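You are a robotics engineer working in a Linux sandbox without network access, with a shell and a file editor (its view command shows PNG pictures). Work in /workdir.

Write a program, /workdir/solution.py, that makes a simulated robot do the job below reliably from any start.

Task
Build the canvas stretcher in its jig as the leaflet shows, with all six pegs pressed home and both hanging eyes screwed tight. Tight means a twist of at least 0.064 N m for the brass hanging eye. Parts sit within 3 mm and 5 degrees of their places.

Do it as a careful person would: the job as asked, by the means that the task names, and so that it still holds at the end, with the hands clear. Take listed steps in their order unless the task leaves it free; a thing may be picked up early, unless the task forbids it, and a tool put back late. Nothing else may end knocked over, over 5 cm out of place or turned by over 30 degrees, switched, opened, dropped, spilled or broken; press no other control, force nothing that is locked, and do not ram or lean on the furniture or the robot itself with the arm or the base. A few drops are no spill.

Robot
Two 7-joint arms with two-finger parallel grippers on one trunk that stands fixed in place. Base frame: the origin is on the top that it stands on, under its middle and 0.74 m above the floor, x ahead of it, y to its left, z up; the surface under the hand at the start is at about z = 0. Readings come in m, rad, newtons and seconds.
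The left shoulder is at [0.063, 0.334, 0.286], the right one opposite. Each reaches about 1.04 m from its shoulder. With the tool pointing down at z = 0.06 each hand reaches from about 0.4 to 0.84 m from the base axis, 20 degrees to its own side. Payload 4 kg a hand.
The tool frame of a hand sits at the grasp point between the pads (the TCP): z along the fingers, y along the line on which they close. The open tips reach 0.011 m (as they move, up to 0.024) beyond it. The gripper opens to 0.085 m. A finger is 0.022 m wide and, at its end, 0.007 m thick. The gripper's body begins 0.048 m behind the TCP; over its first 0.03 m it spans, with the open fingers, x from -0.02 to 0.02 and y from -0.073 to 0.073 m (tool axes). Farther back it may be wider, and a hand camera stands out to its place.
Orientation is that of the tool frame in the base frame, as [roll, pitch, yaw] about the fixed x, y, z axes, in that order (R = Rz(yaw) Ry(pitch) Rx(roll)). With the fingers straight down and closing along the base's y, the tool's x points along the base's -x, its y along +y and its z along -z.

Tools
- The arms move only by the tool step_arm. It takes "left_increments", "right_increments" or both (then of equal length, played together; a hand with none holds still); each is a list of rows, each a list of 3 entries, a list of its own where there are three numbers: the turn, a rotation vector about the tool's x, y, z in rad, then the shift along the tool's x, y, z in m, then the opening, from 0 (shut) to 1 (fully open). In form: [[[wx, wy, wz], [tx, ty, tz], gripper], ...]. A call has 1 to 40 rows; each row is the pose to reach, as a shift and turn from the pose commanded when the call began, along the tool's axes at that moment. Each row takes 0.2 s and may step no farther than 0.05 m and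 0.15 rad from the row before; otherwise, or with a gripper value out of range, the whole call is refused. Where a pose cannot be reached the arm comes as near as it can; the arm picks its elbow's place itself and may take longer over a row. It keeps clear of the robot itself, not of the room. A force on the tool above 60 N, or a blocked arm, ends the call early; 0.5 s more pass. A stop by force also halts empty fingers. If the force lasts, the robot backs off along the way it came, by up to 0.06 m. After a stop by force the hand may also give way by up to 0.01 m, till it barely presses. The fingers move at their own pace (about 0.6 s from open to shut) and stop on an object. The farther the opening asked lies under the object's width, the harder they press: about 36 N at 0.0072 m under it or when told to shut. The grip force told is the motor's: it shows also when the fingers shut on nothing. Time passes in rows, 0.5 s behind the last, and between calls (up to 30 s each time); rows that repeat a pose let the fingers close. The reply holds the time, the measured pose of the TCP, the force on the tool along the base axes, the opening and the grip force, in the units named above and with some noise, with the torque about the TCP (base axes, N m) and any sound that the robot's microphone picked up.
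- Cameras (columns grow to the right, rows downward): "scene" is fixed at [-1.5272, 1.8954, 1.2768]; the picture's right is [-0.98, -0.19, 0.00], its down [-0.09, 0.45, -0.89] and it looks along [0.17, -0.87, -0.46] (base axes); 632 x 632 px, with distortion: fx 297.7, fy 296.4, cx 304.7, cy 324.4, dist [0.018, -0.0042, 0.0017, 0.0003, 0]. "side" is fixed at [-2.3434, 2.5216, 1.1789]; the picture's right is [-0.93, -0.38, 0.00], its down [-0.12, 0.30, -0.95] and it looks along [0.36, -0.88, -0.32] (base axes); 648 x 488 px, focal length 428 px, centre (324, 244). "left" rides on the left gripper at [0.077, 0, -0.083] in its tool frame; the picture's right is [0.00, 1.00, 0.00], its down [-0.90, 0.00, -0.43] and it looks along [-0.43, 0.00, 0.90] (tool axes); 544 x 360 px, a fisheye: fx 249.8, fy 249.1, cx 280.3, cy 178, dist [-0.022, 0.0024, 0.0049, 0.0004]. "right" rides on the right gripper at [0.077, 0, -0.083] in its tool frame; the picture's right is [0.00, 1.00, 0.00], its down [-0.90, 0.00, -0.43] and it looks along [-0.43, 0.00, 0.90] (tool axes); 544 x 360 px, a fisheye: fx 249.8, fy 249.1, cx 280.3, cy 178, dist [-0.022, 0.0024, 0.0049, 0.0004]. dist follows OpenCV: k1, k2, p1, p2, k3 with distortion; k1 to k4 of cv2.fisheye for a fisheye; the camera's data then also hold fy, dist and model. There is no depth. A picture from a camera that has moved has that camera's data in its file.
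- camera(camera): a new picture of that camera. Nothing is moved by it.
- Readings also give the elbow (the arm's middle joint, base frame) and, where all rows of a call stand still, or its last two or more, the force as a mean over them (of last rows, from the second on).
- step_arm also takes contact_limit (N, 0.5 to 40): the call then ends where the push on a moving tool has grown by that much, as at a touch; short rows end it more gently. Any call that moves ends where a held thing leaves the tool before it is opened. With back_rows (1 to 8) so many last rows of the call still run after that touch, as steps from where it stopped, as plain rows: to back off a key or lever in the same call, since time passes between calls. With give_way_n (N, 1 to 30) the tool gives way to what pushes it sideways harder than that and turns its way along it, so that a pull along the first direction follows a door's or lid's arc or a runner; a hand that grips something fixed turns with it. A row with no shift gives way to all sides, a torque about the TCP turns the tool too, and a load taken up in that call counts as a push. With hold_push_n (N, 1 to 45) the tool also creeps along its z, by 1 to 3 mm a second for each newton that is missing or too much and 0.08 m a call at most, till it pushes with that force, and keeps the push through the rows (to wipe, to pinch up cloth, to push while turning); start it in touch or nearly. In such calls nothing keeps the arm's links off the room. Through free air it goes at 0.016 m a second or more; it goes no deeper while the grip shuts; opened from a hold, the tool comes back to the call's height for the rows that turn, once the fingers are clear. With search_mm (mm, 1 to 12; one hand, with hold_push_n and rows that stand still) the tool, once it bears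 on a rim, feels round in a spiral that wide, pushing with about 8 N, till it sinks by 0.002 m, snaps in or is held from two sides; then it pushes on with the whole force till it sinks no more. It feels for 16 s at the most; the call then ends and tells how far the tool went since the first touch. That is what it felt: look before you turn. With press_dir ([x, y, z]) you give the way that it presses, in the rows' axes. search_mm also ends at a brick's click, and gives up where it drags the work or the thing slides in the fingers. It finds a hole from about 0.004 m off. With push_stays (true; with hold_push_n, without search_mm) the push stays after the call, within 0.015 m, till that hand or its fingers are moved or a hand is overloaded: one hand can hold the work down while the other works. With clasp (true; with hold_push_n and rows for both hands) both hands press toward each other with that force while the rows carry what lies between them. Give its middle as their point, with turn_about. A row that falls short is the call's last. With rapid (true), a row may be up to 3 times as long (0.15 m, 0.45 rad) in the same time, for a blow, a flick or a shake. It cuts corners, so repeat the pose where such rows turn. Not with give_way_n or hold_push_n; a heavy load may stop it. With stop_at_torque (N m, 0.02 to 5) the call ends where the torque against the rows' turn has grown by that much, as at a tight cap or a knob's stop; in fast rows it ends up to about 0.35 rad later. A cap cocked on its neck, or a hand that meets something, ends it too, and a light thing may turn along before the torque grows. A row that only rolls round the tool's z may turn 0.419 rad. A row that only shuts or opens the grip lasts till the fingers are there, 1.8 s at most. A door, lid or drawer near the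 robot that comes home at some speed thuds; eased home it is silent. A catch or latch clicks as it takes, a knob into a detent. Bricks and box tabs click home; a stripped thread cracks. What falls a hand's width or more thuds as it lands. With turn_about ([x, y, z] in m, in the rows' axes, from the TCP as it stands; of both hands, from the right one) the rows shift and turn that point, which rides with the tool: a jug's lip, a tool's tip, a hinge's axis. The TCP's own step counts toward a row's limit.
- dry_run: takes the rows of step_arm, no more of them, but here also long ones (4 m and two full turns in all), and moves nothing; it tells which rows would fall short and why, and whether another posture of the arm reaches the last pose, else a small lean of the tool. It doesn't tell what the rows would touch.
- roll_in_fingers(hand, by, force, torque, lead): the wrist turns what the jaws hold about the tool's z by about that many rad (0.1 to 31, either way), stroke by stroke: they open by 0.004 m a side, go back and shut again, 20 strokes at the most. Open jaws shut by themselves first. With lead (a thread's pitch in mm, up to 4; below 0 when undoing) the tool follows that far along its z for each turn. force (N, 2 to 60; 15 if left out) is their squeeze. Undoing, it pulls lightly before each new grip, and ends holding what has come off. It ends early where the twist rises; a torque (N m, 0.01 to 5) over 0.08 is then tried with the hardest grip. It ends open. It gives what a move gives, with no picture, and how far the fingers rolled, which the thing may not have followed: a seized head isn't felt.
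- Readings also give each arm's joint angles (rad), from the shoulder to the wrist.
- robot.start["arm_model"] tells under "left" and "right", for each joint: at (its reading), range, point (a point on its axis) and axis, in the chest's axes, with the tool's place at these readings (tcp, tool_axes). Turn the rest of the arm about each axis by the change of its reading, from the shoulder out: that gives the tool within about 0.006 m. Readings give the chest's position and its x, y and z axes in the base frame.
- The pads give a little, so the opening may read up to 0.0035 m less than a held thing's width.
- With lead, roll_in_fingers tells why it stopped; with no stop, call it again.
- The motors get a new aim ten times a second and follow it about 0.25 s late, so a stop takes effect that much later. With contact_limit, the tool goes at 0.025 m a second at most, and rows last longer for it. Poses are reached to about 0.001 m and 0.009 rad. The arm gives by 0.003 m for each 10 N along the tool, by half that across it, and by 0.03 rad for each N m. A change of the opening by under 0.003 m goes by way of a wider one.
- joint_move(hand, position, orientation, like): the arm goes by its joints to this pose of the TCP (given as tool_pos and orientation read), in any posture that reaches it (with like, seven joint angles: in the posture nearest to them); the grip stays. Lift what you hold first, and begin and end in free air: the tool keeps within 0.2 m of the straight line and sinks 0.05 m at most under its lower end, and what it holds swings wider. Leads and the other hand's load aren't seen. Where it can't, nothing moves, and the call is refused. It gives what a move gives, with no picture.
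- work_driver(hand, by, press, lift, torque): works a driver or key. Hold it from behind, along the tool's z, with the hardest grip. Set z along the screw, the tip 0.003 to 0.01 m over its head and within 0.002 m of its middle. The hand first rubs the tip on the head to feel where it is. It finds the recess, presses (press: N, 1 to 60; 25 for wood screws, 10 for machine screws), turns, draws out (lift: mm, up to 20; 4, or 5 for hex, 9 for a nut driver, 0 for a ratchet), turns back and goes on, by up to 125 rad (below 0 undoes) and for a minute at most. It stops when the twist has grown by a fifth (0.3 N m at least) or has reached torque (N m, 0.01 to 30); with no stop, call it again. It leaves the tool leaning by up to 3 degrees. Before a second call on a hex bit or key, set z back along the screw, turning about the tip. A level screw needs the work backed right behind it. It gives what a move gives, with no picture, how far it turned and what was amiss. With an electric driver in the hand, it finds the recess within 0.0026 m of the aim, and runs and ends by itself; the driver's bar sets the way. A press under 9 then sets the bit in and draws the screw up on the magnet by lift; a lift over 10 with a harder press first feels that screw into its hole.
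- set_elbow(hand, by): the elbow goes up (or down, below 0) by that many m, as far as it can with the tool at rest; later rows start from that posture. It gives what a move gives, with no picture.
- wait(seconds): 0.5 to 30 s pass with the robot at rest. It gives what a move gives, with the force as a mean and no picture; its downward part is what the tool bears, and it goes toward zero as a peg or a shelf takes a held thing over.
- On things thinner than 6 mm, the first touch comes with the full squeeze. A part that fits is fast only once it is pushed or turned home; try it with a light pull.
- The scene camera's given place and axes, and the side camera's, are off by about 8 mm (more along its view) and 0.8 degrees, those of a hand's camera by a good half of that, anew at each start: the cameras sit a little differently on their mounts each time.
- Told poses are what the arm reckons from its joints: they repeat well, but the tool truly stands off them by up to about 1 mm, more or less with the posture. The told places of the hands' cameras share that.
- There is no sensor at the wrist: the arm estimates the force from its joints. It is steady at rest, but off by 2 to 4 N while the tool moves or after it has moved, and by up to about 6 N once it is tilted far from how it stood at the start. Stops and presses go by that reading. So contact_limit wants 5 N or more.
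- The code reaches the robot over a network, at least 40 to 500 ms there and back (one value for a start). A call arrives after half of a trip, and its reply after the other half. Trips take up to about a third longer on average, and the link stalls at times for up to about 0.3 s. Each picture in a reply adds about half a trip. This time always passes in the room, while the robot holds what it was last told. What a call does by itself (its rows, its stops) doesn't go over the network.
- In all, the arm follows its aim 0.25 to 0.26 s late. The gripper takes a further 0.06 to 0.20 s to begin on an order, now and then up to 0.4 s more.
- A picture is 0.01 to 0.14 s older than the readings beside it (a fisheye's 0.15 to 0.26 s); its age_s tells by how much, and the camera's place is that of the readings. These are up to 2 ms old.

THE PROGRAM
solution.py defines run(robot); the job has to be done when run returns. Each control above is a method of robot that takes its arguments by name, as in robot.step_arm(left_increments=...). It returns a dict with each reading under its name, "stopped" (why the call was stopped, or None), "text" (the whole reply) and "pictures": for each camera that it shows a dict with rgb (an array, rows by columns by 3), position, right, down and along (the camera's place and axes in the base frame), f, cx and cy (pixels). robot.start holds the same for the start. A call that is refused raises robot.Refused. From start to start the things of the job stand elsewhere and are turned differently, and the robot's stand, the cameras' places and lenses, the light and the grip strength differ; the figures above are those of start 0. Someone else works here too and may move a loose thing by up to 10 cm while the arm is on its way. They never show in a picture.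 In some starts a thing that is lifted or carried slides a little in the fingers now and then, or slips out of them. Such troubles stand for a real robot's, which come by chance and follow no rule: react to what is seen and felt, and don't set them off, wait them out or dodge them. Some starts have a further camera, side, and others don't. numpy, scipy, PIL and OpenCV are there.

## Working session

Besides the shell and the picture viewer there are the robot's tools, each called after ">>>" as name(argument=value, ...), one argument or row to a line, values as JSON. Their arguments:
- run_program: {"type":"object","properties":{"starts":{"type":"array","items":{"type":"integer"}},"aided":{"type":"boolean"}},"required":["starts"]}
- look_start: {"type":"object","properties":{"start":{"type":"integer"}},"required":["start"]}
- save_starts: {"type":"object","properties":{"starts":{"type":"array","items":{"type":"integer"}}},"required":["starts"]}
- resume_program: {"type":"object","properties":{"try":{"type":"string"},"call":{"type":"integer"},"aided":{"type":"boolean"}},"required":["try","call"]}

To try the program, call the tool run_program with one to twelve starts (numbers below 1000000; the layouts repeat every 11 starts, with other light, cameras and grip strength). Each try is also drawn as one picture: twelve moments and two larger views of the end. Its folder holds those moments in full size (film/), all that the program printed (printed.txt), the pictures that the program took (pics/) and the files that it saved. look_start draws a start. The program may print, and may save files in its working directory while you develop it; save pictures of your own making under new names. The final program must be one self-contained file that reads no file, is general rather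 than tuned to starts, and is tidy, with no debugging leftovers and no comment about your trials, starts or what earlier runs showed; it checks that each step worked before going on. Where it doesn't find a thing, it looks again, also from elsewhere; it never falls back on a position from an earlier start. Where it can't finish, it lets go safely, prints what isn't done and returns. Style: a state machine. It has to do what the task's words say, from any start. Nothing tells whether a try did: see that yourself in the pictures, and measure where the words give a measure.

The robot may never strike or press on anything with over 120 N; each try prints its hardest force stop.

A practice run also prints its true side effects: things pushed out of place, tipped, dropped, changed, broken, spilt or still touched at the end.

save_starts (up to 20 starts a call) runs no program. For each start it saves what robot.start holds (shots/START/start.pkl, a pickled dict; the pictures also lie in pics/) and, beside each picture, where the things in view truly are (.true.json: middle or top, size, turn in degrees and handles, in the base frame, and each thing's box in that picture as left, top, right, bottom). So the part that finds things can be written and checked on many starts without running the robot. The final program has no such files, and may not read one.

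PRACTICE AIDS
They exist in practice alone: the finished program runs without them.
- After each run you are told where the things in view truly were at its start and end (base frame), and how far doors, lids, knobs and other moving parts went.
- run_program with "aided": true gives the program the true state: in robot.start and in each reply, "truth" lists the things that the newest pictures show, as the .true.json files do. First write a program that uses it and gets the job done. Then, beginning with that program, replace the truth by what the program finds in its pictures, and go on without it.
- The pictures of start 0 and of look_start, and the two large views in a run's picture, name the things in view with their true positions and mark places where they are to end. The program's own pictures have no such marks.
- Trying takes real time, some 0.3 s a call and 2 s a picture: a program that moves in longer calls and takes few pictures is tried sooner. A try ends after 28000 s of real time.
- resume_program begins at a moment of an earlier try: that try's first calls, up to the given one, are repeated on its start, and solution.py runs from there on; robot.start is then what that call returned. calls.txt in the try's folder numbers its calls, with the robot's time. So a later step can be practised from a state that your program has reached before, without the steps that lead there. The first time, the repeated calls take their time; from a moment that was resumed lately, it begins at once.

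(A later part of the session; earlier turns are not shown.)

```bash
cd /workdir && cat dev/s5_finders.py dev/s6_scene.py
```

```text
# ------------------------------------------------------------------------------------- finding things

CELL = 0.003
BENCH = ((-0.03, -0.69), (0.75, 0.58))
HALF_TURN = np.arange(-90, 90, 2) * DEG


def springs(millimetres, degrees, anchor=np.eye(4)):
    """What holds a fit to its start: how far it may well shift along and turn about the axes of
    the anchor, which is a frame in the thing's own axes."""
    axes, origin = anchor[:3, :3].T, anchor[:3, 3]
    to_anchor = np.block([[axes, -axes @ np.cross(np.eye(3), origin)], [np.zeros((3, 3)), axes]])
    return to_anchor * 2.5 / np.r_[np.multiply(millimetres, 0.001), np.multiply(degrees, DEG)][:, None]


FREE = springs((80, 80, 80), (45, 45, 45))
LYING = springs((80, 80, 80), (1.5, 45, 45))
ON_BENCH = springs((80, 80, 0.8), (0.15, 0.15, 45))
NUDGED = springs((4, 4, 0.5), (0.1, 0.1, 0.7))


def mosaic(views, material, height, covered=(), unseen=0.0):
    """The bench from above: from -0.5 to 0.5, how well the views agree that the material is at this height."""
    points = floor_points(*BENCH, height, CELL)
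    total = weights = 0
    for view in views:
        weight = view.sample(view.free, points) * ramp(unit(view.eye - points)[..., 2], 0.45, 0.9) ** 2
        total, weights = total + weight * (view.sample(view.maps[material], points) - 0.5), weights + weight
    shares = (total + 0.002 * unseen) / (weights + 0.002)
    for box in covered:
        shares[box.distance(points) < 0.003] = -0.5
    return np.float32(shares)


def peaks(scores, spacing, least, count):
    """The cells of the highest local maxima."""
    cells, kept = np.argwhere((scores == maximum_filter(scores, spacing)) & (scores > least)), []
    for cell in cells[np.argsort(-scores[tuple(cells.T)])]:
        if len(kept) < count and all(np.abs(cell - other).max() > spacing / 2 for other in kept):
            kept.append(cell)
    return kept


def rough_places(shares, kind, yaws, count, least=0.45):
    """Where the kind's pattern fits the mosaic best: level poses on the bench."""
    reach = int(np.linalg.norm(np.abs(kind.pattern)[:, :4].reshape(-1, 2, 2).max(2), axis=1).max() / CELL) + 1
    around = floor_points([-reach * CELL] * 2, [(reach + 0.5) * CELL] * 2, 0, CELL)
    scores = []
    for yaw in yaws:
        x, y, _ = (around @ turn(yaw * Z)[:3, :3]).transpose(2, 0, 1)
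        patches = [(ramp(np.minimum.reduce([x - x0, x1 - x, y - y0, y1 - y]), -CELL / 2, CELL / 2), weight)
                   for x0, x1, y0, y1, weight in kind.pattern]
        kernel = sum(weight * patch / patch.sum() for patch, weight in patches)
        scores.append(cv2.filter2D(shares, -1, np.float32(kernel), borderType=cv2.BORDER_REPLICATE))
    turns = np.argmax(scores, 0)
    return [level(*(BENCH[0] + CELL * cell), 0, yaws[turns[tuple(cell)]])
            for cell in peaks(np.max(scores, 0), 9, least, count)]


def improve(pose, start, slopes, misses, stiffness):
    """One least squares step of the pose; the springs hold it to the start pose."""
    back = inverse(pose) @ start
    slopes = np.vstack([*slopes, stiffness])
    misses = np.concatenate([*misses, stiffness @ np.r_[back[:3, 3], rotvec_of(back[:3, :3])]])
    step = np.linalg.lstsq(slopes, misses, rcond=None)[0]
    step /= max(1, np.linalg.norm(step[:3]) / 0.005, np.linalg.norm(step[3:]) / 0.25)
    return pose @ frame(step[:3]) @ turn(step[3:])


def edge_misses(view, outline, pose, shade, reach, boxes):
    """For the edge samples that the view shows: their index, how many pixels off the picture has
    the edge, the slopes of that, and how clear the edge is."""
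    points, outward = outline[:, :3].copy(), outline[:, 3:6]
    sight = unit(apply(inverse(pose), view.eye) - points)
    points[:, 2] -= outline[:, 6] * ((sight * outward).sum(1) > 0)
    index = np.flatnonzero((sight[:, 2] > 0.35) & view.shows(apply(pose, points + 0.002 * outward), boxes)
                           & view.shows(apply(pose, points - 0.002 * outward)))
    if not len(index):
        return index, np.zeros(0), np.zeros((0, 6)), np.zeros(0)
    points, outward = points[index], outward[index]
    pixels, slopes = view.slopes(pose, points)
    tangent = unit(np.einsum("ni,nij->nj", np.cross(Z, outward), slopes[:, :3]))
    normal = tangent[:, ::-1] * [1, -1]
    scale = np.einsum("ni,nij,nj->n", outward, slopes[:, :3], normal)
    normal *= np.sign(scale)[:, None]
    span = max(2.0, reach * np.median(np.abs(scale)))
    steps = np.arange(-np.ceil(span) - 1, np.ceil(span) + 1.1, 0.25)
    across = np.float32(pixels[:, None] + steps[:, None] * normal[:, None])
    profile = gaussian_filter1d(cv2.remap(view.maps[shade], across[..., 0], across[..., 1], cv2.INTER_LINEAR), 3, 1)
    fall, steps = profile[:, :-8] - profile[:, 8:], steps[4:-4]
    best = (fall * np.exp(-0.5 * (steps / span) ** 2)).argmax(1)
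    near = np.maximum(fall - 0.6 * fall[np.arange(len(fall)), best, None], 0) * (np.abs(steps - steps[best, None]) < 1.6)
    misses = near @ steps / (near.sum(1) + 1e-9)
    return index, misses, np.einsum("nij,nj->ni", slopes, normal), ramp(fall[np.arange(len(fall)), best], 0.02, 0.12)


def fit_edges(views, outline, start, stiffness, shade="bright", reach=0.006, boxes=()):
    """The pose near the start at which the outline lies on the edges in the views, and for each
    sample the share of the views showing it that agree (NaN if none shows it)."""
    pose = start
    for reach in reach * np.array([1, 1, 0.7, 0.5, 0.3, 0.2, 0.2]):
        found = [edge_misses(view, outline, pose, shade, reach, boxes) for view in views]
        index, misses, slopes, clear = (np.concatenate(column) for column in zip(*found))
        weights = np.sqrt(clear / (1 + (misses / max(0.6, 500 * reach)) ** 2))
        pose = improve(pose, start, [slopes * weights[:, None]], [misses * weights], stiffness)
    agree = np.bincount(index, (np.abs(misses) < 1.2) & (clear > 0.3), len(outline))
    shown = np.bincount(index, minlength=len(outline))
    return pose, np.where(shown, agree / np.maximum(shown, 1), np.nan)


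def fit_thing(views, kind, start, stiffness=FREE, least_shown=0.5, **options):
    """The thing as fitted to the views; its quality is the share of its outline that they confirm."""
    shade = "green" if kind is JIG else "bright"
    pose, agreement = fit_edges(views, kind.outline, start, stiffness, shade, **options)
    return Thing(kind, pose, np.nansum(agreement) / max(np.isfinite(agreement).sum(), least_shown * len(agreement)))


def best_of(things, least):
    best = max(things, key=lambda thing: thing.quality, default=None)
    return best if best and best.quality >= least else None


def find_leaflet(views):
    """The middle of the leaflet's lower edge, x toward the wall."""
    places = rough_places(mosaic(views, "paper", 0.003), LEAFLET, np.arange(-20, 21, 2) * DEG, 1, 0.5)
    return places[0] if places else None


def find_jig(views, last_seen=None, boxes=()):
    places = rough_places(mosaic(views, "plate", PLATE_TOP), JIG, HALF_TURN, 4, 0.15)
    fits = [fit_thing(views, JIG, pose, ON_BENCH, reach=0.008) for pose in places]
    if last_seen:
        fits.append(fit_thing(views, JIG, last_seen.pose, ON_BENCH, boxes=boxes))
    return best_of(fits, 0.5)


def find_peg_board(views, covered):
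    places = rough_places(mosaic(views, "wood", 0.026, covered), PEG_BOARD, HALF_TURN, 2)
    return best_of([fit_thing(views, PEG_BOARD, pose @ turn(half * Z), ON_BENCH) for pose in places for half in (0, np.pi)], 0.6)


def overlap(a, b):
    spine = apply(a.pose, grid(np.linspace(-0.4, 0.4, 9) * a.kind.size[0], [0], [BAR_HEIGHT / 2]))
    return (b.boxes[0].distance(spine) < 0.004).mean() > 0.4


def find_bars(views, covered, kinds):
    """The bars of these kinds that lie about, the best fitted first."""
    shares = mosaic(views, "wood", 0.016, covered)
    bars = []
    for kind in kinds:
        for pose in rough_places(shares, kind, HALF_TURN, 12):
            rough = Thing(kind, moved(pose, 0.004 * Z))
            if not any(bar.quality > 0.93 and overlap(rough, bar) for bar in bars):
                bars.append(fit_thing(views, kind, rough.pose, LYING, least_shown=0.8))
    found = []
    for bar in sorted(bars, key=lambda bar: -bar.quality):
        if bar.quality > 0.65 and not any(overlap(bar, other) for other in found):
            found.append(bar)
    return found


def window(view, point, reach):
    """The pixels (rows by columns by 2) of the picture within reach of the point."""
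    half = int(reach * view.focal[0] / np.linalg.norm(point - view.eye)) + 3
    steps = np.arange(-half, half + 1)
    return np.float32(np.dstack(np.meshgrid(steps, steps)) + np.round(view.project(point)))


def crop(image, pixels):
    return cv2.remap(image, pixels[..., 0], pixels[..., 1], cv2.INTER_NEAREST)


def silhouette(view, balls, pixels):
    """How many pixels outside the image of the balls each pixel lies, and which ball is nearest."""
    centres = view.project(balls[:, :3]).astype(np.float32)
    radii = balls[:, 3] * view.focal[0] / np.linalg.norm(balls[:, :3] - view.eye, axis=1)
    outside = np.hypot(pixels[..., :1] - centres[:, 0], pixels[..., 1:] - centres[:, 1]) - np.float32(radii)
    return outside.min(-1), outside.argmin(-1)


def contrast(outside, scale, weights=1.0):
    """Weights that compare a silhouette with a band round it; scale is in pixels per metre."""
    inside = ramp(outside, 0.5, -0.5) * weights
    band = ramp(outside, 1, 2) * (outside < 2 + 0.003 * scale) * weights
    return np.float32(inside / (inside.sum() + 1) - band / (band.sum() + 1))


def resting_attitudes(kind):
    """Ways in which a small part may stand or lie, each with its middle at the origin."""
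    if kind is PEG:
        tilts = [(0, 1, 360), (180, 1, 360), (45, 8, 360), (88, 18, 360)]
    else:
        tilts = [(0, 6, 180), (92, 24, 360)]
    return [turn(yaw * Z) @ turn(tilt * DEG * X) @ frame(-kind.size[2] / 2 * Z)
            for tilt, count, span in tilts for yaw in np.arange(count) * span * DEG / count]


def rough_parts(views, kind, spot, reach, count):
    """The poses near the spot at which the part's silhouette suits the views best."""
    across = np.arange(-reach, reach + 1e-6, 0.002)
    places = grid(spot[0] + across, spot[1] + across, np.arange(0.004, 0.056, 0.0025))
    attitudes = resting_attitudes(kind)
    scores = np.zeros((len(attitudes), len(places)))
    for view in views:
        small = window(view, spot, kind.size[2] / 2 + 0.006)
        large = window(view, spot, kind.size[2] / 2 + reach + 0.035)
        shares = crop(view.maps[kind.material], large)
        lookup = np.float32(view.project(places) - view.project(spot) + len(large) // 2).reshape(len(across), -1, 2)
        for score, attitude in zip(scores, attitudes):
            outside, _ = silhouette(view, Thing(kind, moved(attitude, spot)).balls, small)
            response = cv2.filter2D(shares, -1, contrast(outside, view.focal[0] / np.linalg.norm(spot - view.eye)))
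            score += cv2.remap(response, lookup[..., 0], lookup[..., 1], cv2.INTER_LINEAR).ravel()
    return [moved(attitudes[i], places[scores[i].argmax()]) for i in np.argsort(-scores.max(1))[:count]]


def silhouette_misses(view, part, blur, boxes):
    """Slopes and misses of the pixels along the part's outline, and how well the view confirms it."""
    balls, pixels = part.balls, window(view, part.centre, part.kind.size[2] / 2 + 0.008)
    fronts = balls[:, :3] + balls[:, 3:] * unit(view.eye - balls[:, :3])
    shown = np.flatnonzero(~view.hidden(fronts, boxes))
    if len(shown) < len(balls) / 4:
        return np.zeros((0, 6)), np.zeros(0), np.nan
    outside, nearest = silhouette(view, balls[shown], pixels)
    nearest = shown[nearest]
    depths = np.linalg.norm(fronts - view.eye, axis=1)[nearest, None]
    usable = crop(view.free, pixels) * ~view.hidden(view.eye + depths * view.rays(pixels), boxes)
    shares = crop(view.maps[part.kind.material], pixels)
    quality = (contrast(outside, view.focal[0] / depths.mean(), usable) * shares).sum()
    rim = (np.abs(outside) < 3 * blur) & (usable > 0)
    centres, slopes = view.slopes(part.pose, part.kind.balls[:, :3])
    expected = 1 / (1 + np.exp(1.7 * outside[rim] / blur))
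    misses = cv2.GaussianBlur(shares, (0, 0), 0.8 * blur)[rim] - expected
    trust = np.where(misses > 0, 1 / np.sqrt(1 + (misses / 0.4) ** 2), 1)
    swell = trust * 1.7 / blur * expected * (1 - expected)
    slopes = swell[:, None] * np.einsum("nij,nj->ni", slopes[nearest[rim]], unit(pixels[rim] - centres[nearest[rim]]))
    both = np.c_[slopes, trust * misses]
    both -= np.outer(swell, swell @ both) / (swell @ swell + 1e-9)     # a fatter or thinner image tells nothing
    return both[:, :6], both[:, 6], quality if usable[outside < 0].mean() > 0.3 else np.nan


def fit_part(views, kind, start, stiffness=FREE, boxes=()):
    """The small part as fitted to the views; its quality is how well it stands out in them."""
    pose, covers = start, [view.in_front_of(Thing(kind, start).centre, 0.025, boxes) for view in views]
    for blur in (2, 2, 1.4, 1.4, 1, 1, 1, 1):
        slopes, misses, qualities = zip(*[silhouette_misses(view, Thing(kind, pose), blur, cover)
                                          for view, cover in zip(views, covers)])
        pose = improve(pose, start, slopes, misses, stiffness)
    return Thing(kind, pose, np.nansum(qualities) / max(np.isfinite(qualities).sum(), min(2, len(views))))


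def find_part(views, kind, spot, boxes, reach=0.012):
    """The part of this kind near the spot, from the four views that show it nearest."""
    views = [view for view in views if view.shows(spot[None] + 0.008 * Z, boxes)[0]]
    views = sorted(views, key=lambda view: np.linalg.norm(view.eye - spot) / unit(view.eye - spot)[2])[:4]
    if len(views) < 2:
        return None
    return best_of([fit_part(views, kind, pose, boxes=boxes) for pose in rough_parts(views, kind, spot, reach, 3)], 0.0)


def part_spots(views, kind, covered, count):
    """Places where something has the colour of this kind of part."""
    heights = np.array([0.006, 0.018, 0.03, 0.042])
    layers = np.array([cv2.GaussianBlur(mosaic(views, kind.material, height, covered, -0.5), (0, 0), kind.size[0] / 3 / CELL)
                       for height in heights]) + 0.5
    return [np.r_[BENCH[0] + CELL * cell, heights[layers[:, cell[0], cell[1]].argmax()]]
            for cell in peaks(layers.max(0), 9, 0.12, count)]


# ------------------------------------------------------------------------------------- the scene

LEAFLET_LEAN, LEAFLET_HALF_WIDTH = 30.5 * DEG, 0.22
SHANK = {PEG: 0.016, EYE: 0.013}        # how deep a part's tip is in its hole at the end
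SET_IN = {PEG: 0.008, EYE: 0.008}       # how deep it goes in without force

SURE = 0.55                             # the quality from which a fitted small part is believed

# The places of the parts in the jig's axes, in the leaflet's order.
SEATS = ([Thing(LONG_BAR, level(x, 0, PLATE_TOP, np.pi / 2)) for x in (-SPAN_X, SPAN_X)]
         + [Thing(SHORT_BAR, level(0, y, PLATE_TOP)) for y in (SPAN_Y, -SPAN_Y)]
         + [Thing(BRACE, level(0, 0, PLATE_TOP))]
         + [Thing(PEG, level(x, y, FRAME_TOP - SHANK[PEG])) for y in (SPAN_Y, 0, -SPAN_Y) for x in (-SPAN_X, SPAN_X)]
         + [Thing(EYE, level(0, y, FRAME_TOP - SHANK[EYE])) for y in (SPAN_Y, -SPAN_Y)])
BAR_SEATS, HOLES = SEATS[:5], SEATS[5:]


class Scene:
    """What is known of the bench: the room, the jig with what sits in it, and the loose things."""

    def __init__(self):
        self.leaflet = self.jig = self.board = None
        self.loose = []
        self.hints = []         # what may be a small part, but did not show well
        self.filled = {}        # seat -> the thing in it, in the jig's axes
        self.done = set()       # seats whose bar lies home, whose peg is pressed or whose eye is tight

    def place(self, seat):
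        return seat.carried(self.jig.pose)

    def free_seats(self, kind):
        return [seat for seat in SEATS if seat.kind is kind and seat not in self.filled]

    def room(self):
        """The leaning leaflet, the shelf above it and the wall behind it."""
        if self.leaflet is None:
            return []
        front = self.leaflet[0, 3]
        return [slab(self.leaflet @ turn(LEAFLET_LEAN * Y), (0, 0.2), (-LEAFLET_HALF_WIDTH, LEAFLET_HALF_WIDTH), (0, 0.31)),
                slab(np.eye(4), (front - 0.015, 1), (-2, 2), (0.62, 0.7)),
                slab(np.eye(4), (front + 0.21, 1), (-2, 2), (0, 1))]

    def leaflet_cover(self):
        """The part of the bench that the leaflet takes up or hides."""
        return [slab(self.leaflet, (0, 0.3), (-LEAFLET_HALF_WIDTH, LEAFLET_HALF_WIDTH), (0, 0.3))]

    def boxes(self, *without):
        """Everything that is in the way, but for these things or seats."""
        things = [thing for thing in (self.jig, self.board, *self.loose) if thing and thing not in without]
        things += [thing.carried(self.jig.pose) for seat, thing in self.filled.items() if seat not in without]
        return self.room() + [box for thing in things for box in thing.boxes]

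    def fill(self, seat, thing):
        self.filled[seat] = thing.carried(inverse(self.jig.pose))

    def empty(self, seat):
        self.filled.pop(seat, None)
        self.done.discard(seat)

    def forget(self, thing):
        self.loose, self.hints = ([other for other in things if other is not thing] for things in (self.loose, self.hints))

    def seen_again(self, view, thing, listed):
        """The loose thing as a view from just above shows it; its height is taken as known."""
        boxes, upright = self.boxes(listed), inverse(thing.pose) @ frame(thing.centre)
        if thing.kind in SHANK:
            seen = fit_part([view], thing.kind, thing.pose, springs((4, 4, 0.4), (1.5, 1.5, 6), upright), boxes)
        else:
            seen = fit_thing([view], thing.kind, thing.pose, springs((8, 8, 1), (0.3, 0.3, 3), upright), 0.2, boxes=boxes)
        if np.linalg.norm(seen.centre - thing.centre) > 0.008 or seen.quality < 0.45:
            raise (Trouble if thing.kind in SHANK else Surprise)(f"the {thing.kind.name} is no longer where it was")
        return seen

    def bar_in(self, views, seat):
        """The bar that the views show lying home in the seat, or None."""
        place = self.place(seat)
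        above = [box for other in BAR_SEATS if other in self.filled and seat.kind is LONG_BAR and other.kind is not LONG_BAR
                 for box in self.place(other).boxes]
        heads = [box for hole in HOLES if hole in self.filled for box in self.place(hole).boxes]
        bar = fit_thing(views, seat.kind, place.pose, LYING, 0.25, reach=0.004, boxes=above + heads)
        off = np.abs(bar.boxes[0].corners() - place.boxes[0].corners()).max()
        return bar if bar.quality > 0.55 and off < 0.0045 else None

    def part_in(self, views, hole):
        """The peg or eye that the views show standing in the hole, or None."""
        place, boxes = self.place(hole), self.boxes(hole)
        starts = [place.pose @ level(0, 0, 0.002, yaw) for yaw in ([0] if hole.kind is PEG else np.arange(0, 180, 30) * DEG)]
        upright = springs((5, 5, 10), (3, 3, 60))
        part = best_of([fit_part(views, hole.kind, start, upright, boxes) for start in starts], 0.5)
        if part is None:
            return None
        *aside, proud = apply(inverse(place.pose), apply(part.pose, SHANK[hole.kind] * Z)) - SHANK[hole.kind] * Z
        return part if np.hypot(*aside) < 0.005 and -0.004 < proud < 0.013 and part.pose[2, 2] > 0.95 else None

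    def note_leaflet(self, views):
        leaflet = find_leaflet(views)
        if leaflet is not None:
            self.leaflet = leaflet

    def read(self, views):
        """Finds everything anew in the views of a survey."""
        self.note_leaflet(views)
        if self.leaflet is None:
            raise Surprise("the leaflet is not to be seen")
        jig = find_jig(views, self.jig, [] if self.jig is None else self.boxes(self.jig, *self.loose))
        if jig is None:
            raise Surprise("the jig is not to be seen")
        self.jig, self.loose, self.hints = jig, [], []
        self.board = find_peg_board(views, self.leaflet_cover())
        self.read_seats(views)
        missing = [kind for kind in (LONG_BAR, SHORT_BAR, BRACE) if self.free_seats(kind)]
        covered = self.leaflet_cover() + (self.board.boxes[:1] if self.board else [])
        self.loose = find_bars(views, covered + [self.place(seat).boxes[0] for seat in self.filled], missing)
        for kind in (PEG, EYE):
            for part in self.loose_parts(views, kind) if self.free_seats(kind) else ():
                (self.loose if part.quality > SURE else self.hints).append(part)

    def read_seats(self, views):
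        for seat in BAR_SEATS[::-1]:
            if self.bar_in(views, seat):
                self.filled[seat] = seat
                self.done.add(seat)
            elif not any(hole in self.done for hole in HOLES):
                self.empty(seat)
        for hole in HOLES if all(seat in self.filled for seat in BAR_SEATS) else ():
            part = self.part_in(views, hole)
            if part:
                self.fill(hole, part)
            elif hole not in self.done:
                self.empty(hole)

    def loose_parts(self, views, kind):
        """What looks like a part of this kind and sits in no hole."""
        boxes, parts = self.boxes(*[thing for thing in self.loose if thing.kind is kind]), []
        taken = [self.place(seat).centre for seat in self.filled if seat.kind is kind]
        for spot in part_spots(views, kind, self.leaflet_cover(), 12):
            part = find_part(views, kind, spot, boxes)
            if part and part.quality > 0.35 and all(np.linalg.norm(part.centre - other) > 0.014 for other in taken):
                parts.append(part)
                taken.append(part.centre)
        return parts

    def follow(self, views, covers=()):
        """Takes up small shifts of the jig and the peg board that the views show."""
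        for thing in filter(None, (self.jig, self.board)):
            boxes = self.boxes(thing) + list(covers)
            outline = apply(thing.pose, thing.kind.outline[:, :3])
            near = [view.shows(outline, boxes) & (unit(view.eye - outline)[:, 2] > 0.5) for view in views]
            if np.any(near, 0).mean() > 0.2:
                fit = fit_thing(views, thing.kind, thing.pose, NUDGED, 0.1, boxes=boxes)
                if fit.quality < 0.45:
                    raise Surprise(f"the {thing.kind.name} is no longer where it was")
                thing.pose = fit.pose

    def hole_in(self, view, hole, covers=()):
        """Where this very view shows the mouth of the hole."""
        seat = min(BAR_SEATS[2:], key=lambda seat: distance(seat.pose, hole.pose))
        bar = fit_thing([view], seat.kind, self.place(seat).pose, springs((3, 3, 1), (0.2, 0.2, 1)), 0.1,
                        reach=0.005, boxes=self.boxes(self.jig, *BAR_SEATS) + list(covers))
        if bar.quality < 0.45:
            raise Surprise("the frame is no longer where it was")
        return apply(bar.pose @ inverse(seat.pose), [*hole.pose[:2, 3], FRAME_TOP])
```

```bash
cd /workdir && cat dev/s7_grasps.py dev/s8_hands.py
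```

```text
# ------------------------------------------------------------------------------------- grasps

HOVER = 0.05            # how far above a grasp the hand looks at it
ABOVE_SEAT = 0.036      # how far above its seat a bar is looked at
ABOVE_HOLE = 0.022      # how far above the frame a small part's tip is looked at
TOUCH = 0.002           # finger tips may come down on what is under them, so they are checked this much higher
RELEASE = 0.011         # how much wider than a thing the jaws open to let it go
LARGEST_DROP = 0.006    # how far above the bench a small part that is laid aside may be let go
LYING_HEIGHT = {PEG: 0.008, EYE: 0.003}     # of the place where a lying part is gripped
DOWN = turn(np.pi * Y)


@dataclass(eq=False)
class Grasp:
    thing: Thing
    pose: np.ndarray                # of the tool, as the jaws shut
    width: float                    # between the shut jaws
    cost: float
    gap: float = FULL_GAP           # between the jaws on their way down
    arm: Arm = None
    posture: np.ndarray = None      # of the arm, hovering above the thing
    seat: Thing = None              # where the thing goes; None if it has to be laid aside first

    @property
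    def held(self):
        return self.thing.carried(inverse(self.pose))


def tight(clearance, scale=0.0025):
    """The cost of passing so closely."""
    return np.where(clearance > 0.0012, 1.5 * np.exp(-np.maximum(clearance, 0) / scale), np.inf)


def bar_grasps(bar):
    """Tool poses across the bar, beside its middle so that the camera sees that, and their costs."""
    bite = min(0.013, bar.centre[2] + BAR_HEIGHT / 2 - 0.0075)
    height = BAR_HEIGHT - bite + tip_reach(bar.kind.width)
    options = grid((-0.05, -0.027, 0.027, 0.05), (0, np.pi))
    poses = np.array([[bar.pose @ level(x, 0, height, yaw) @ DOWN] for x, yaw in options])
    camera_side = np.sign(options[:, :1] * np.cos(options[:, 1:]))
    return poses, 20 * np.abs(options[:, :1]) - 0.1 * camera_side


def pad_grasps(contacts, jaw_axes, width, needed=1):
    """Tool poses (attitudes by places on the pads) whose pads close on so many of the contacts, and their costs."""
    leans = np.arange(-60, 61, 15) * DEG
    attitudes = np.array([along(contacts.mean(0), jaws[2] * jaws - Z, jaws) @ turn(lean * Y)
                          for jaws in jaw_axes for lean in leans]).reshape(-1, 4, 4)
    pads = grid(np.arange(-0.012, 0.0121, 0.0015), (0.007, 0.004, 0.002, 0, -0.002))
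    poses = attitudes[:, None] @ np.array([frame((x, 0, bite - tip_reach(width))) for x, bite in pads])
    on_pads = (contacts - poses[..., None, :3, 3]) @ poses[..., :3, :3]
    margins = np.minimum(FINGER_HALF_WIDTH - np.abs(on_pads[..., 0]), tip_reach(width) - on_pads[..., 2])
    costs = 1.5 * (1 - np.clip(margins, 0, 0.006).mean(-1) / 0.006) + 0.6 * (1 + poses[..., 2, 2]) + 1.5 * np.abs(poses[..., 2, 1])
    return poses, np.where((margins > 0.0019).sum(-1) >= needed, costs, np.inf)


def cross_grasps(part, direct):
    """Grasps on a peg's head or across an eye's ring; direct ones leave the shank free to go in."""
    kind, axis = part.kind, part.pose[:3, 2]
    if kind is PEG:
        normal, first, spread = axis, unit(np.cross(axis, Z + 1e-6 * X)), (-0.004, 0, 0.004)
    else:
        normal, first, spread = part.pose[:3, 1], part.pose[:3, 0], (0,)
    jaw_axes = [apply(turn(spin * normal), first) for spin in np.arange(0, 360, 15) * DEG]
    poses, costs = pad_grasps(apply(part.pose, np.outer(np.add(kind.hold, spread), Z)),
                              [jaws for jaws in jaw_axes if abs(jaws[2]) < 0.5 and abs(jaws @ axis) < 0.75], kind.width)
    corners = grid((-FINGER_HALF_WIDTH, FINGER_HALF_WIDTH), (-kind.width, kind.width), [tip_reach(kind.width)], [1])
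    on_part = inverse(part.pose) @ poses
    corners = on_part[..., :3, :] @ corners.T
    slant = np.arccos(np.clip(-on_part[..., 2, 2], -1, 1))
    if direct:
        costs += np.where((corners[..., 2, :].min(-1) > SET_IN[kind] + 0.0005) & (slant < 80 * DEG), slant ** 2, np.inf)
    else:
        overhang = (unit(on_part[..., None, :2, 2]) @ corners[..., :2, :]).max((-2, -1)) - LYING_HEIGHT[kind]
        costs += np.where(np.abs(slant - np.pi / 2) < 65 * DEG, (slant - np.pi / 2) ** 2 + 200 * np.maximum(overhang, 0), np.inf)
    return poses, costs + 1.5 * np.abs(poses[..., :3, 1] @ axis)


def lengthwise_grasps(part):
    """Grasps on both ends of a lying part."""
    axis, length = part.pose[:3, 2], part.kind.size[2]
    contacts = apply(part.pose, np.outer((0.002, part.kind.hold), Z))
    contacts[:, 2] = part.centre[2] - abs(axis[2]) * length / 2 + 0.001
    jaw_axes = [compass(heading(axis) + yaw * DEG) for yaw in (0, 180, -12, 12, 168, 192) if abs(axis[2]) < 0.3]
    poses, costs = pad_grasps(contacts, jaw_axes, length, needed=2)
    off_middle = ((part.centre - poses[..., :3, 3]) * poses[..., :3, 1]).sum(-1)
    poses[..., :3, 3] += off_middle[..., None] * poses[..., :3, 1]
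    return poses, costs + 2 * np.abs(poses[..., :3, 0] @ axis)


def resting(part):
    """The part, raised out of the bench if it was fitted too low, and a box for what it rests on."""
    balls = part.balls
    lowest = (balls[:, 2] - balls[:, 3]).min()
    part = Thing(part.kind, raised(part.pose, max(0, -lowest)), part.quality)
    return part, slab(frame(part.centre * [1, 1, 0]), (-0.05, 0.05), (-0.05, 0.05), (-0.01, max(0, lowest - 0.001)))


def load_of(held):
    """A few balls that stand for the held thing."""
    if held.kind in SHANK:
        return np.c_[apply(held.pose, np.outer((0.005, 0.014, held.kind.hold), Z)), (0.005, 0.006, held.kind.width / 2)]
    return held.balls


def seat_goals(scene, held, seat):
    """Tool poses that put the held thing at its seat (a small part with its tip on the hole), and the hover height."""
    place = scene.place(seat).pose
    if held.kind in SHANK:
        place, yaws, hover = raised(place, SHANK[held.kind]), np.arange(0, 360, 20) * DEG, ABOVE_HOLE
    else:
        yaws, hover = (0, np.pi), ABOVE_SEAT
    return np.array([place @ turn(yaw * Z) @ inverse(held.pose) for yaw in yaws]), hover


def aside_goals(scene, arm, held, start):
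    """Tool poses that lay the held small part on a free spot of the bench near the start, and their costs."""
    spots = floor_points((0.2, -0.6), (0.66, 0.5), 0, 0.03).reshape(-1, 3)
    room = np.min([box.distance(spots) for box in scene.boxes() + scene.leaflet_cover()], 0)
    reach = np.linalg.norm(spots - arm.chain.foot, axis=1)
    costs = np.linalg.norm(spots - start, axis=1) + 8 * np.maximum(0.09 - room, 0) + 2 * np.abs(reach - 0.47)
    tilt, spins = (90 * DEG, 24) if held.kind is PEG else (97 * DEG, 2)
    lying = [frame(LYING_HEIGHT[held.kind] * Z) @ turn(tilt * X) @ level(0, 0, -held.kind.hold, spin) @ inverse(held.pose)
             for spin in np.arange(spins) * 2 * np.pi / spins]
    tool = min(lying, key=lambda pose: pose[2, 2] + abs(pose[2, 1]))
    index, yaws = grid(np.argsort(costs)[:4], np.arange(0, 360, 40) * DEG).T
    spots, costs = spots[np.int32(index)], costs[np.int32(index)]
    goals = np.array([level(*spot, yaw) @ tool for spot, yaw in zip(spots, yaws)])
    head_outward = ((goals @ held.pose)[:, :3, 2] * unit(spots - arm.chain.foot)).sum(1)
    return goals, costs + 0.4 * (1 + head_outward)


def carry_goal(scene, planner, held, width, seat, start, near=None):
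    """Where the tool takes the held thing: its pose at the seat (or at a free spot, if there is no
    seat), its pose and the arm's posture above that, and the cost. None if it cannot get there."""
    if seat:
        goals, hover = seat_goals(scene, held, seat)
        costs, lowest = 0, raised(goals, -SET_IN.get(held.kind, 0))
    else:
        goals, costs = aside_goals(scene, planner.arm, held, start)
        hover, lowest = HOVER, raised(goals, LARGEST_DROP)
    costs = costs + tight(planner.hand_clearance(raised(lowest, TOUCH), (width, width + RELEASE)), 0.004)
    fitting = np.isfinite(costs)
    if not fitting.any():
        return None
    postures, reach = planner.postures(raised(goals[fitting], hover), lowest[fitting], near, count=6)
    costs, goals = costs[fitting] + reach, goals[fitting]
    best = costs.argmin()
    return (goals[best], raised(goals[best], hover), postures[best], costs[best]) if np.isfinite(costs[best]) else None


def fitting_grasps(planner, thing, poses, costs, width, spares):
    """For each attitude, the cheapest of its grasps that the hand has room for and the arm can reach."""
    fits, usable = np.full((len(spares), *costs.shape), np.inf), np.isfinite(costs)
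    for fit, spare in zip(fits, spares if usable.any() else ()):
        room = planner.hand_clearance(raised(poses[usable], TOUCH), (width, width + spare))
        fit[usable] = costs[usable] + tight(room) + tight(spare / 2)
    grasps = []
    for attitude in np.flatnonzero(np.isfinite(fits).any((0, 2))):
        spare, pad = np.unravel_index(fits[:, attitude].argmin(), fits[:, attitude].shape)
        grasps.append(Grasp(thing, poses[attitude, pad], width, fits[spare, attitude, pad], width + spares[spare], planner.arm))
    if grasps:
        tools = np.array([grasp.pose for grasp in grasps])
        for grasp, posture, cost in zip(grasps, *planner.postures(raised(tools, HOVER), tools, count=6)):
            grasp.posture, grasp.cost = posture, grasp.cost + cost
    return [grasp for grasp in grasps if np.isfinite(grasp.cost)]


def plan_grasp(scene, arm, other, thing, direct, failed=()):
    """The best grasp with which this arm can bring the thing to a seat (direct) or lay it aside, or
    None. It keeps away from the tool poses of grasps that failed."""
    kind, boxes = thing.kind, scene.boxes(thing)
    if kind in SHANK:
        thing, floor = resting(thing)
        planner = Planner(arm, other, boxes + [floor], kind.width + 0.014)
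        grasps = fitting_grasps(planner, thing, *cross_grasps(thing, direct), kind.width, (0.014, 0.008))
        if not direct:
            grasps += fitting_grasps(planner, thing, *lengthwise_grasps(thing), kind.size[2], (0.012, 0.007))
    else:
        planner = Planner(arm, other, boxes, kind.width + 0.02)
        grasps = fitting_grasps(planner, thing, *bar_grasps(thing), kind.width, (0.02, 0.013, 0.009, 0.006))
    for grasp, pose in itertools.product(grasps, failed):
        grasp.cost += 2 * np.exp(-distance(grasp.pose, pose) / 0.03 - swing_between(grasp.pose, pose) / 0.4)
    complete = []
    for grasp in sorted(grasps, key=lambda grasp: grasp.cost)[:12]:
        carrying = Planner(arm, other, boxes, grasp.width, load_of(grasp.held))
        for grasp.seat in scene.free_seats(kind) if direct else [None]:
            goal = carry_goal(scene, carrying, grasp.held, grasp.width, grasp.seat, thing.centre, grasp.posture)
            if goal:
                grasp.cost += goal[-1]
                complete.append(grasp)
                break
        if len(complete) == 4:
            break
    return min(complete, key=lambda grasp: grasp.cost, default=None)


# ------------------------------------------------------------------------------------- looking and carrying

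# Views that cover the bench: x and y of the spot looked at, then yaw and slant in degrees.
SURVEY = {"left": [(0.33, -0.06, 0, 20), (0.45, 0.25, -20, 15), (0.40, 0.36, -80, 25), (0.24, 0.28, -120, 10),
                   (0.24, 0.10, -60, -15), (0.30, 0.22, 30, 0)],
          "right": [(0.45, -0.48, 0, 25), (0.58, -0.45, 0, 10), (0.52, -0.28, 20, 15), (0.33, -0.10, 70, 20),
                    (0.20, -0.30, 120, 15), (0.17, -0.48, 60, -15), (0.32, -0.45, -40, -5)]}
PARKING = {"left": (0.25, 0.55, 0.2), "right": (0.25, -0.62, 0.2)}
FULL_TURN = np.arange(-180, 180, 30) * DEG
CLEAR_HEIGHT = 0.11     # above this, the hand is clear of all that lies on the bench


def views_about(target, reach, yaws, slant):
    """Tool poses that look at the target about these ways, and the cost of straying from them."""
    options = grid(yaws, np.arange(-40, 41, 20) * DEG, np.array([0, -15, 15, -30]) * DEG)
    poses = np.array([viewpoint(target, reach, yaw + aside, slant + steeper) for yaw, aside, steeper in options])
    return poses, np.abs(options[:, 1:]) @ [1.5, 2]


def close_views(part, boxes, earlier):
    """Tool poses for a close look at the part, and their costs: it must be in plain sight, and seen
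    from another side than in the earlier views."""
    poses = np.array([viewpoint(part.centre, 0.19, yaw, slant)
                      for yaw, slant in grid(FULL_TURN, np.array([-25, -10, 10, 25, 35]) * DEG)])
    eyes, tops = (poses @ MOUNT)[:, :3, 3], part.balls[::4, :3] + 0.002 * Z
    costs = np.array([4 * np.any([box.hides(eye, tops) for box in boxes], 0).mean() for eye in eyes])
    for view in earlier:
        costs += [5 * max(0, 50 * DEG - angle(eye - part.centre, view.eye - part.centre)) for eye in eyes]
    return poses, costs


class Hands:
    """Both arms at the bench: one works while the other is parked."""

    def __init__(self, robot, scene):
        readings = dict(robot.start)
        self.scene = scene
        self.arm, self.other = (Arm(robot, name, readings) for name in ("left", "right"))
        self.held = None        # what the working hand holds, in the tool's axes

    def nearest(self, point):
        return sorted((self.arm, self.other), key=lambda arm: np.linalg.norm(arm.chain.foot - point))

    def use(self, arm):
        if arm is not self.arm:
            self.park()
            self.arm, self.other = self.other, self.arm

    def park(self):
        self.reach(np.array([level(*PARKING[self.arm.name], yaw) @ DOWN for yaw in FULL_TURN]))

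    def planner(self):
        return Planner(self.arm, self.other, self.scene.boxes(), self.arm.gap, self.held and load_of(self.held))

    def reach(self, poses, costs=0.0, ends=None):
        """Travels to the cheapest of the tool poses, from which the arm can go straight on to its end pose."""
        planner = self.planner()
        postures, efforts = planner.postures(poses, ends, count=6)
        best = np.argmin(efforts + costs)
        if not np.isfinite(efforts[best]):
            raise Trouble(f"the {self.arm.name} arm cannot get there")
        self.arm.travel(planner, postures[best], poses[best])

    def view_of(self, arm, reply):
        other = self.other if arm is self.arm else self.arm
        return View(reply["pictures"][arm.name], arm, np.r_[arm.chain.column, other.chain.body(other.posture)])

    def snap(self):
        self.arm.call("wait", seconds=0.5)
        return self.view_of(self.arm, self.arm.call("camera", camera=self.arm.name))

    def look(self, poses, costs):
        self.reach(poses, costs)
        return self.snap()

    def survey(self, views, stray):
        """Adds the working hand's views of its side of the bench, each off the usual one by stray()."""
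        arm = self.arm
        arm.set_gap(FULL_GAP)
        for spot in SURVEY[arm.name]:
            if views and self.scene.leaflet is None:
                self.scene.note_leaflet(views)
            x, y, yaw, slant = spot + stray()
            with contextlib.suppress(Trouble):
                views.append(self.look(*views_about(np.array([x, y, 0]), 0.3, [yaw * DEG], slant * DEG)))
        if not arm.camera_fix.any():
            fix = calibrate([view for view in views if view.arm is arm], arm.camera_fix)
            if fix is None:
                raise Surprise(f"the {arm.name} camera shows too little to be calibrated")
            arm.camera_fix = fix

    def carry(self, width, seat):
        """Takes the held thing above its seat, or above a free spot. Returns the tool pose that sets it down."""
        planner = self.planner()
        way = carry_goal(self.scene, planner, self.held, width, seat, self.arm.pose[:3, 3])
        if way is None:
            raise Trouble(f"the {self.held.kind.name} cannot be set down as it is held")
        goal, hover, posture, _ = way
        self.arm.travel(planner, posture, hover)
        return goal

    def grips(self, width):
        return abs(self.arm.gap - width) < 0.004

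    @property
    def load(self):
        return self.held.carried(self.arm.pose)

    def regard(self):
        """A view in which it has been seen how the held thing now sits in the fingers."""
        kind, view = self.held.kind, self.snap()
        if not self.grips(kind.width):
            raise Trouble(f"the {kind.name} has slipped in the fingers")
        if kind in SHANK:
            grip = inverse(self.held.pose) @ frame(apply(self.held.pose, kind.hold * Z))
            stiffness = springs((1.5, 3, 1.5), (1.5, 10, 1.5), grip)
            fits = [fit_part([view], kind, self.load.pose @ grip @ turn(pivot * DEG * Y) @ inverse(grip), stiffness)
                    for pivot in (0, -20, 20)]
            fits[0].quality += 0.03
        else:
            stiffness = springs((8, 1.5, 1.5), (0.5, 4, 1), inverse(self.held.pose))
            fits = [fit_thing([view], kind, self.load.pose, stiffness, 0.2)]
        fit = best_of(fits, 0.45)
        if fit:
            self.held = fit.carried(inverse(self.arm.pose))
        return view

    def let_go(self, gap):
        """Opens the jaws and rises. Returns the thing as it was left."""
        thing, self.held = self.load, None
        self.arm.set_gap(gap)
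        self.arm.rise(HOVER)
        return thing

    def get_clear(self):
        if self.arm.aim[2, 3] < CLEAR_HEIGHT:
            self.arm.rise(CLEAR_HEIGHT - self.arm.aim[2, 3])
```

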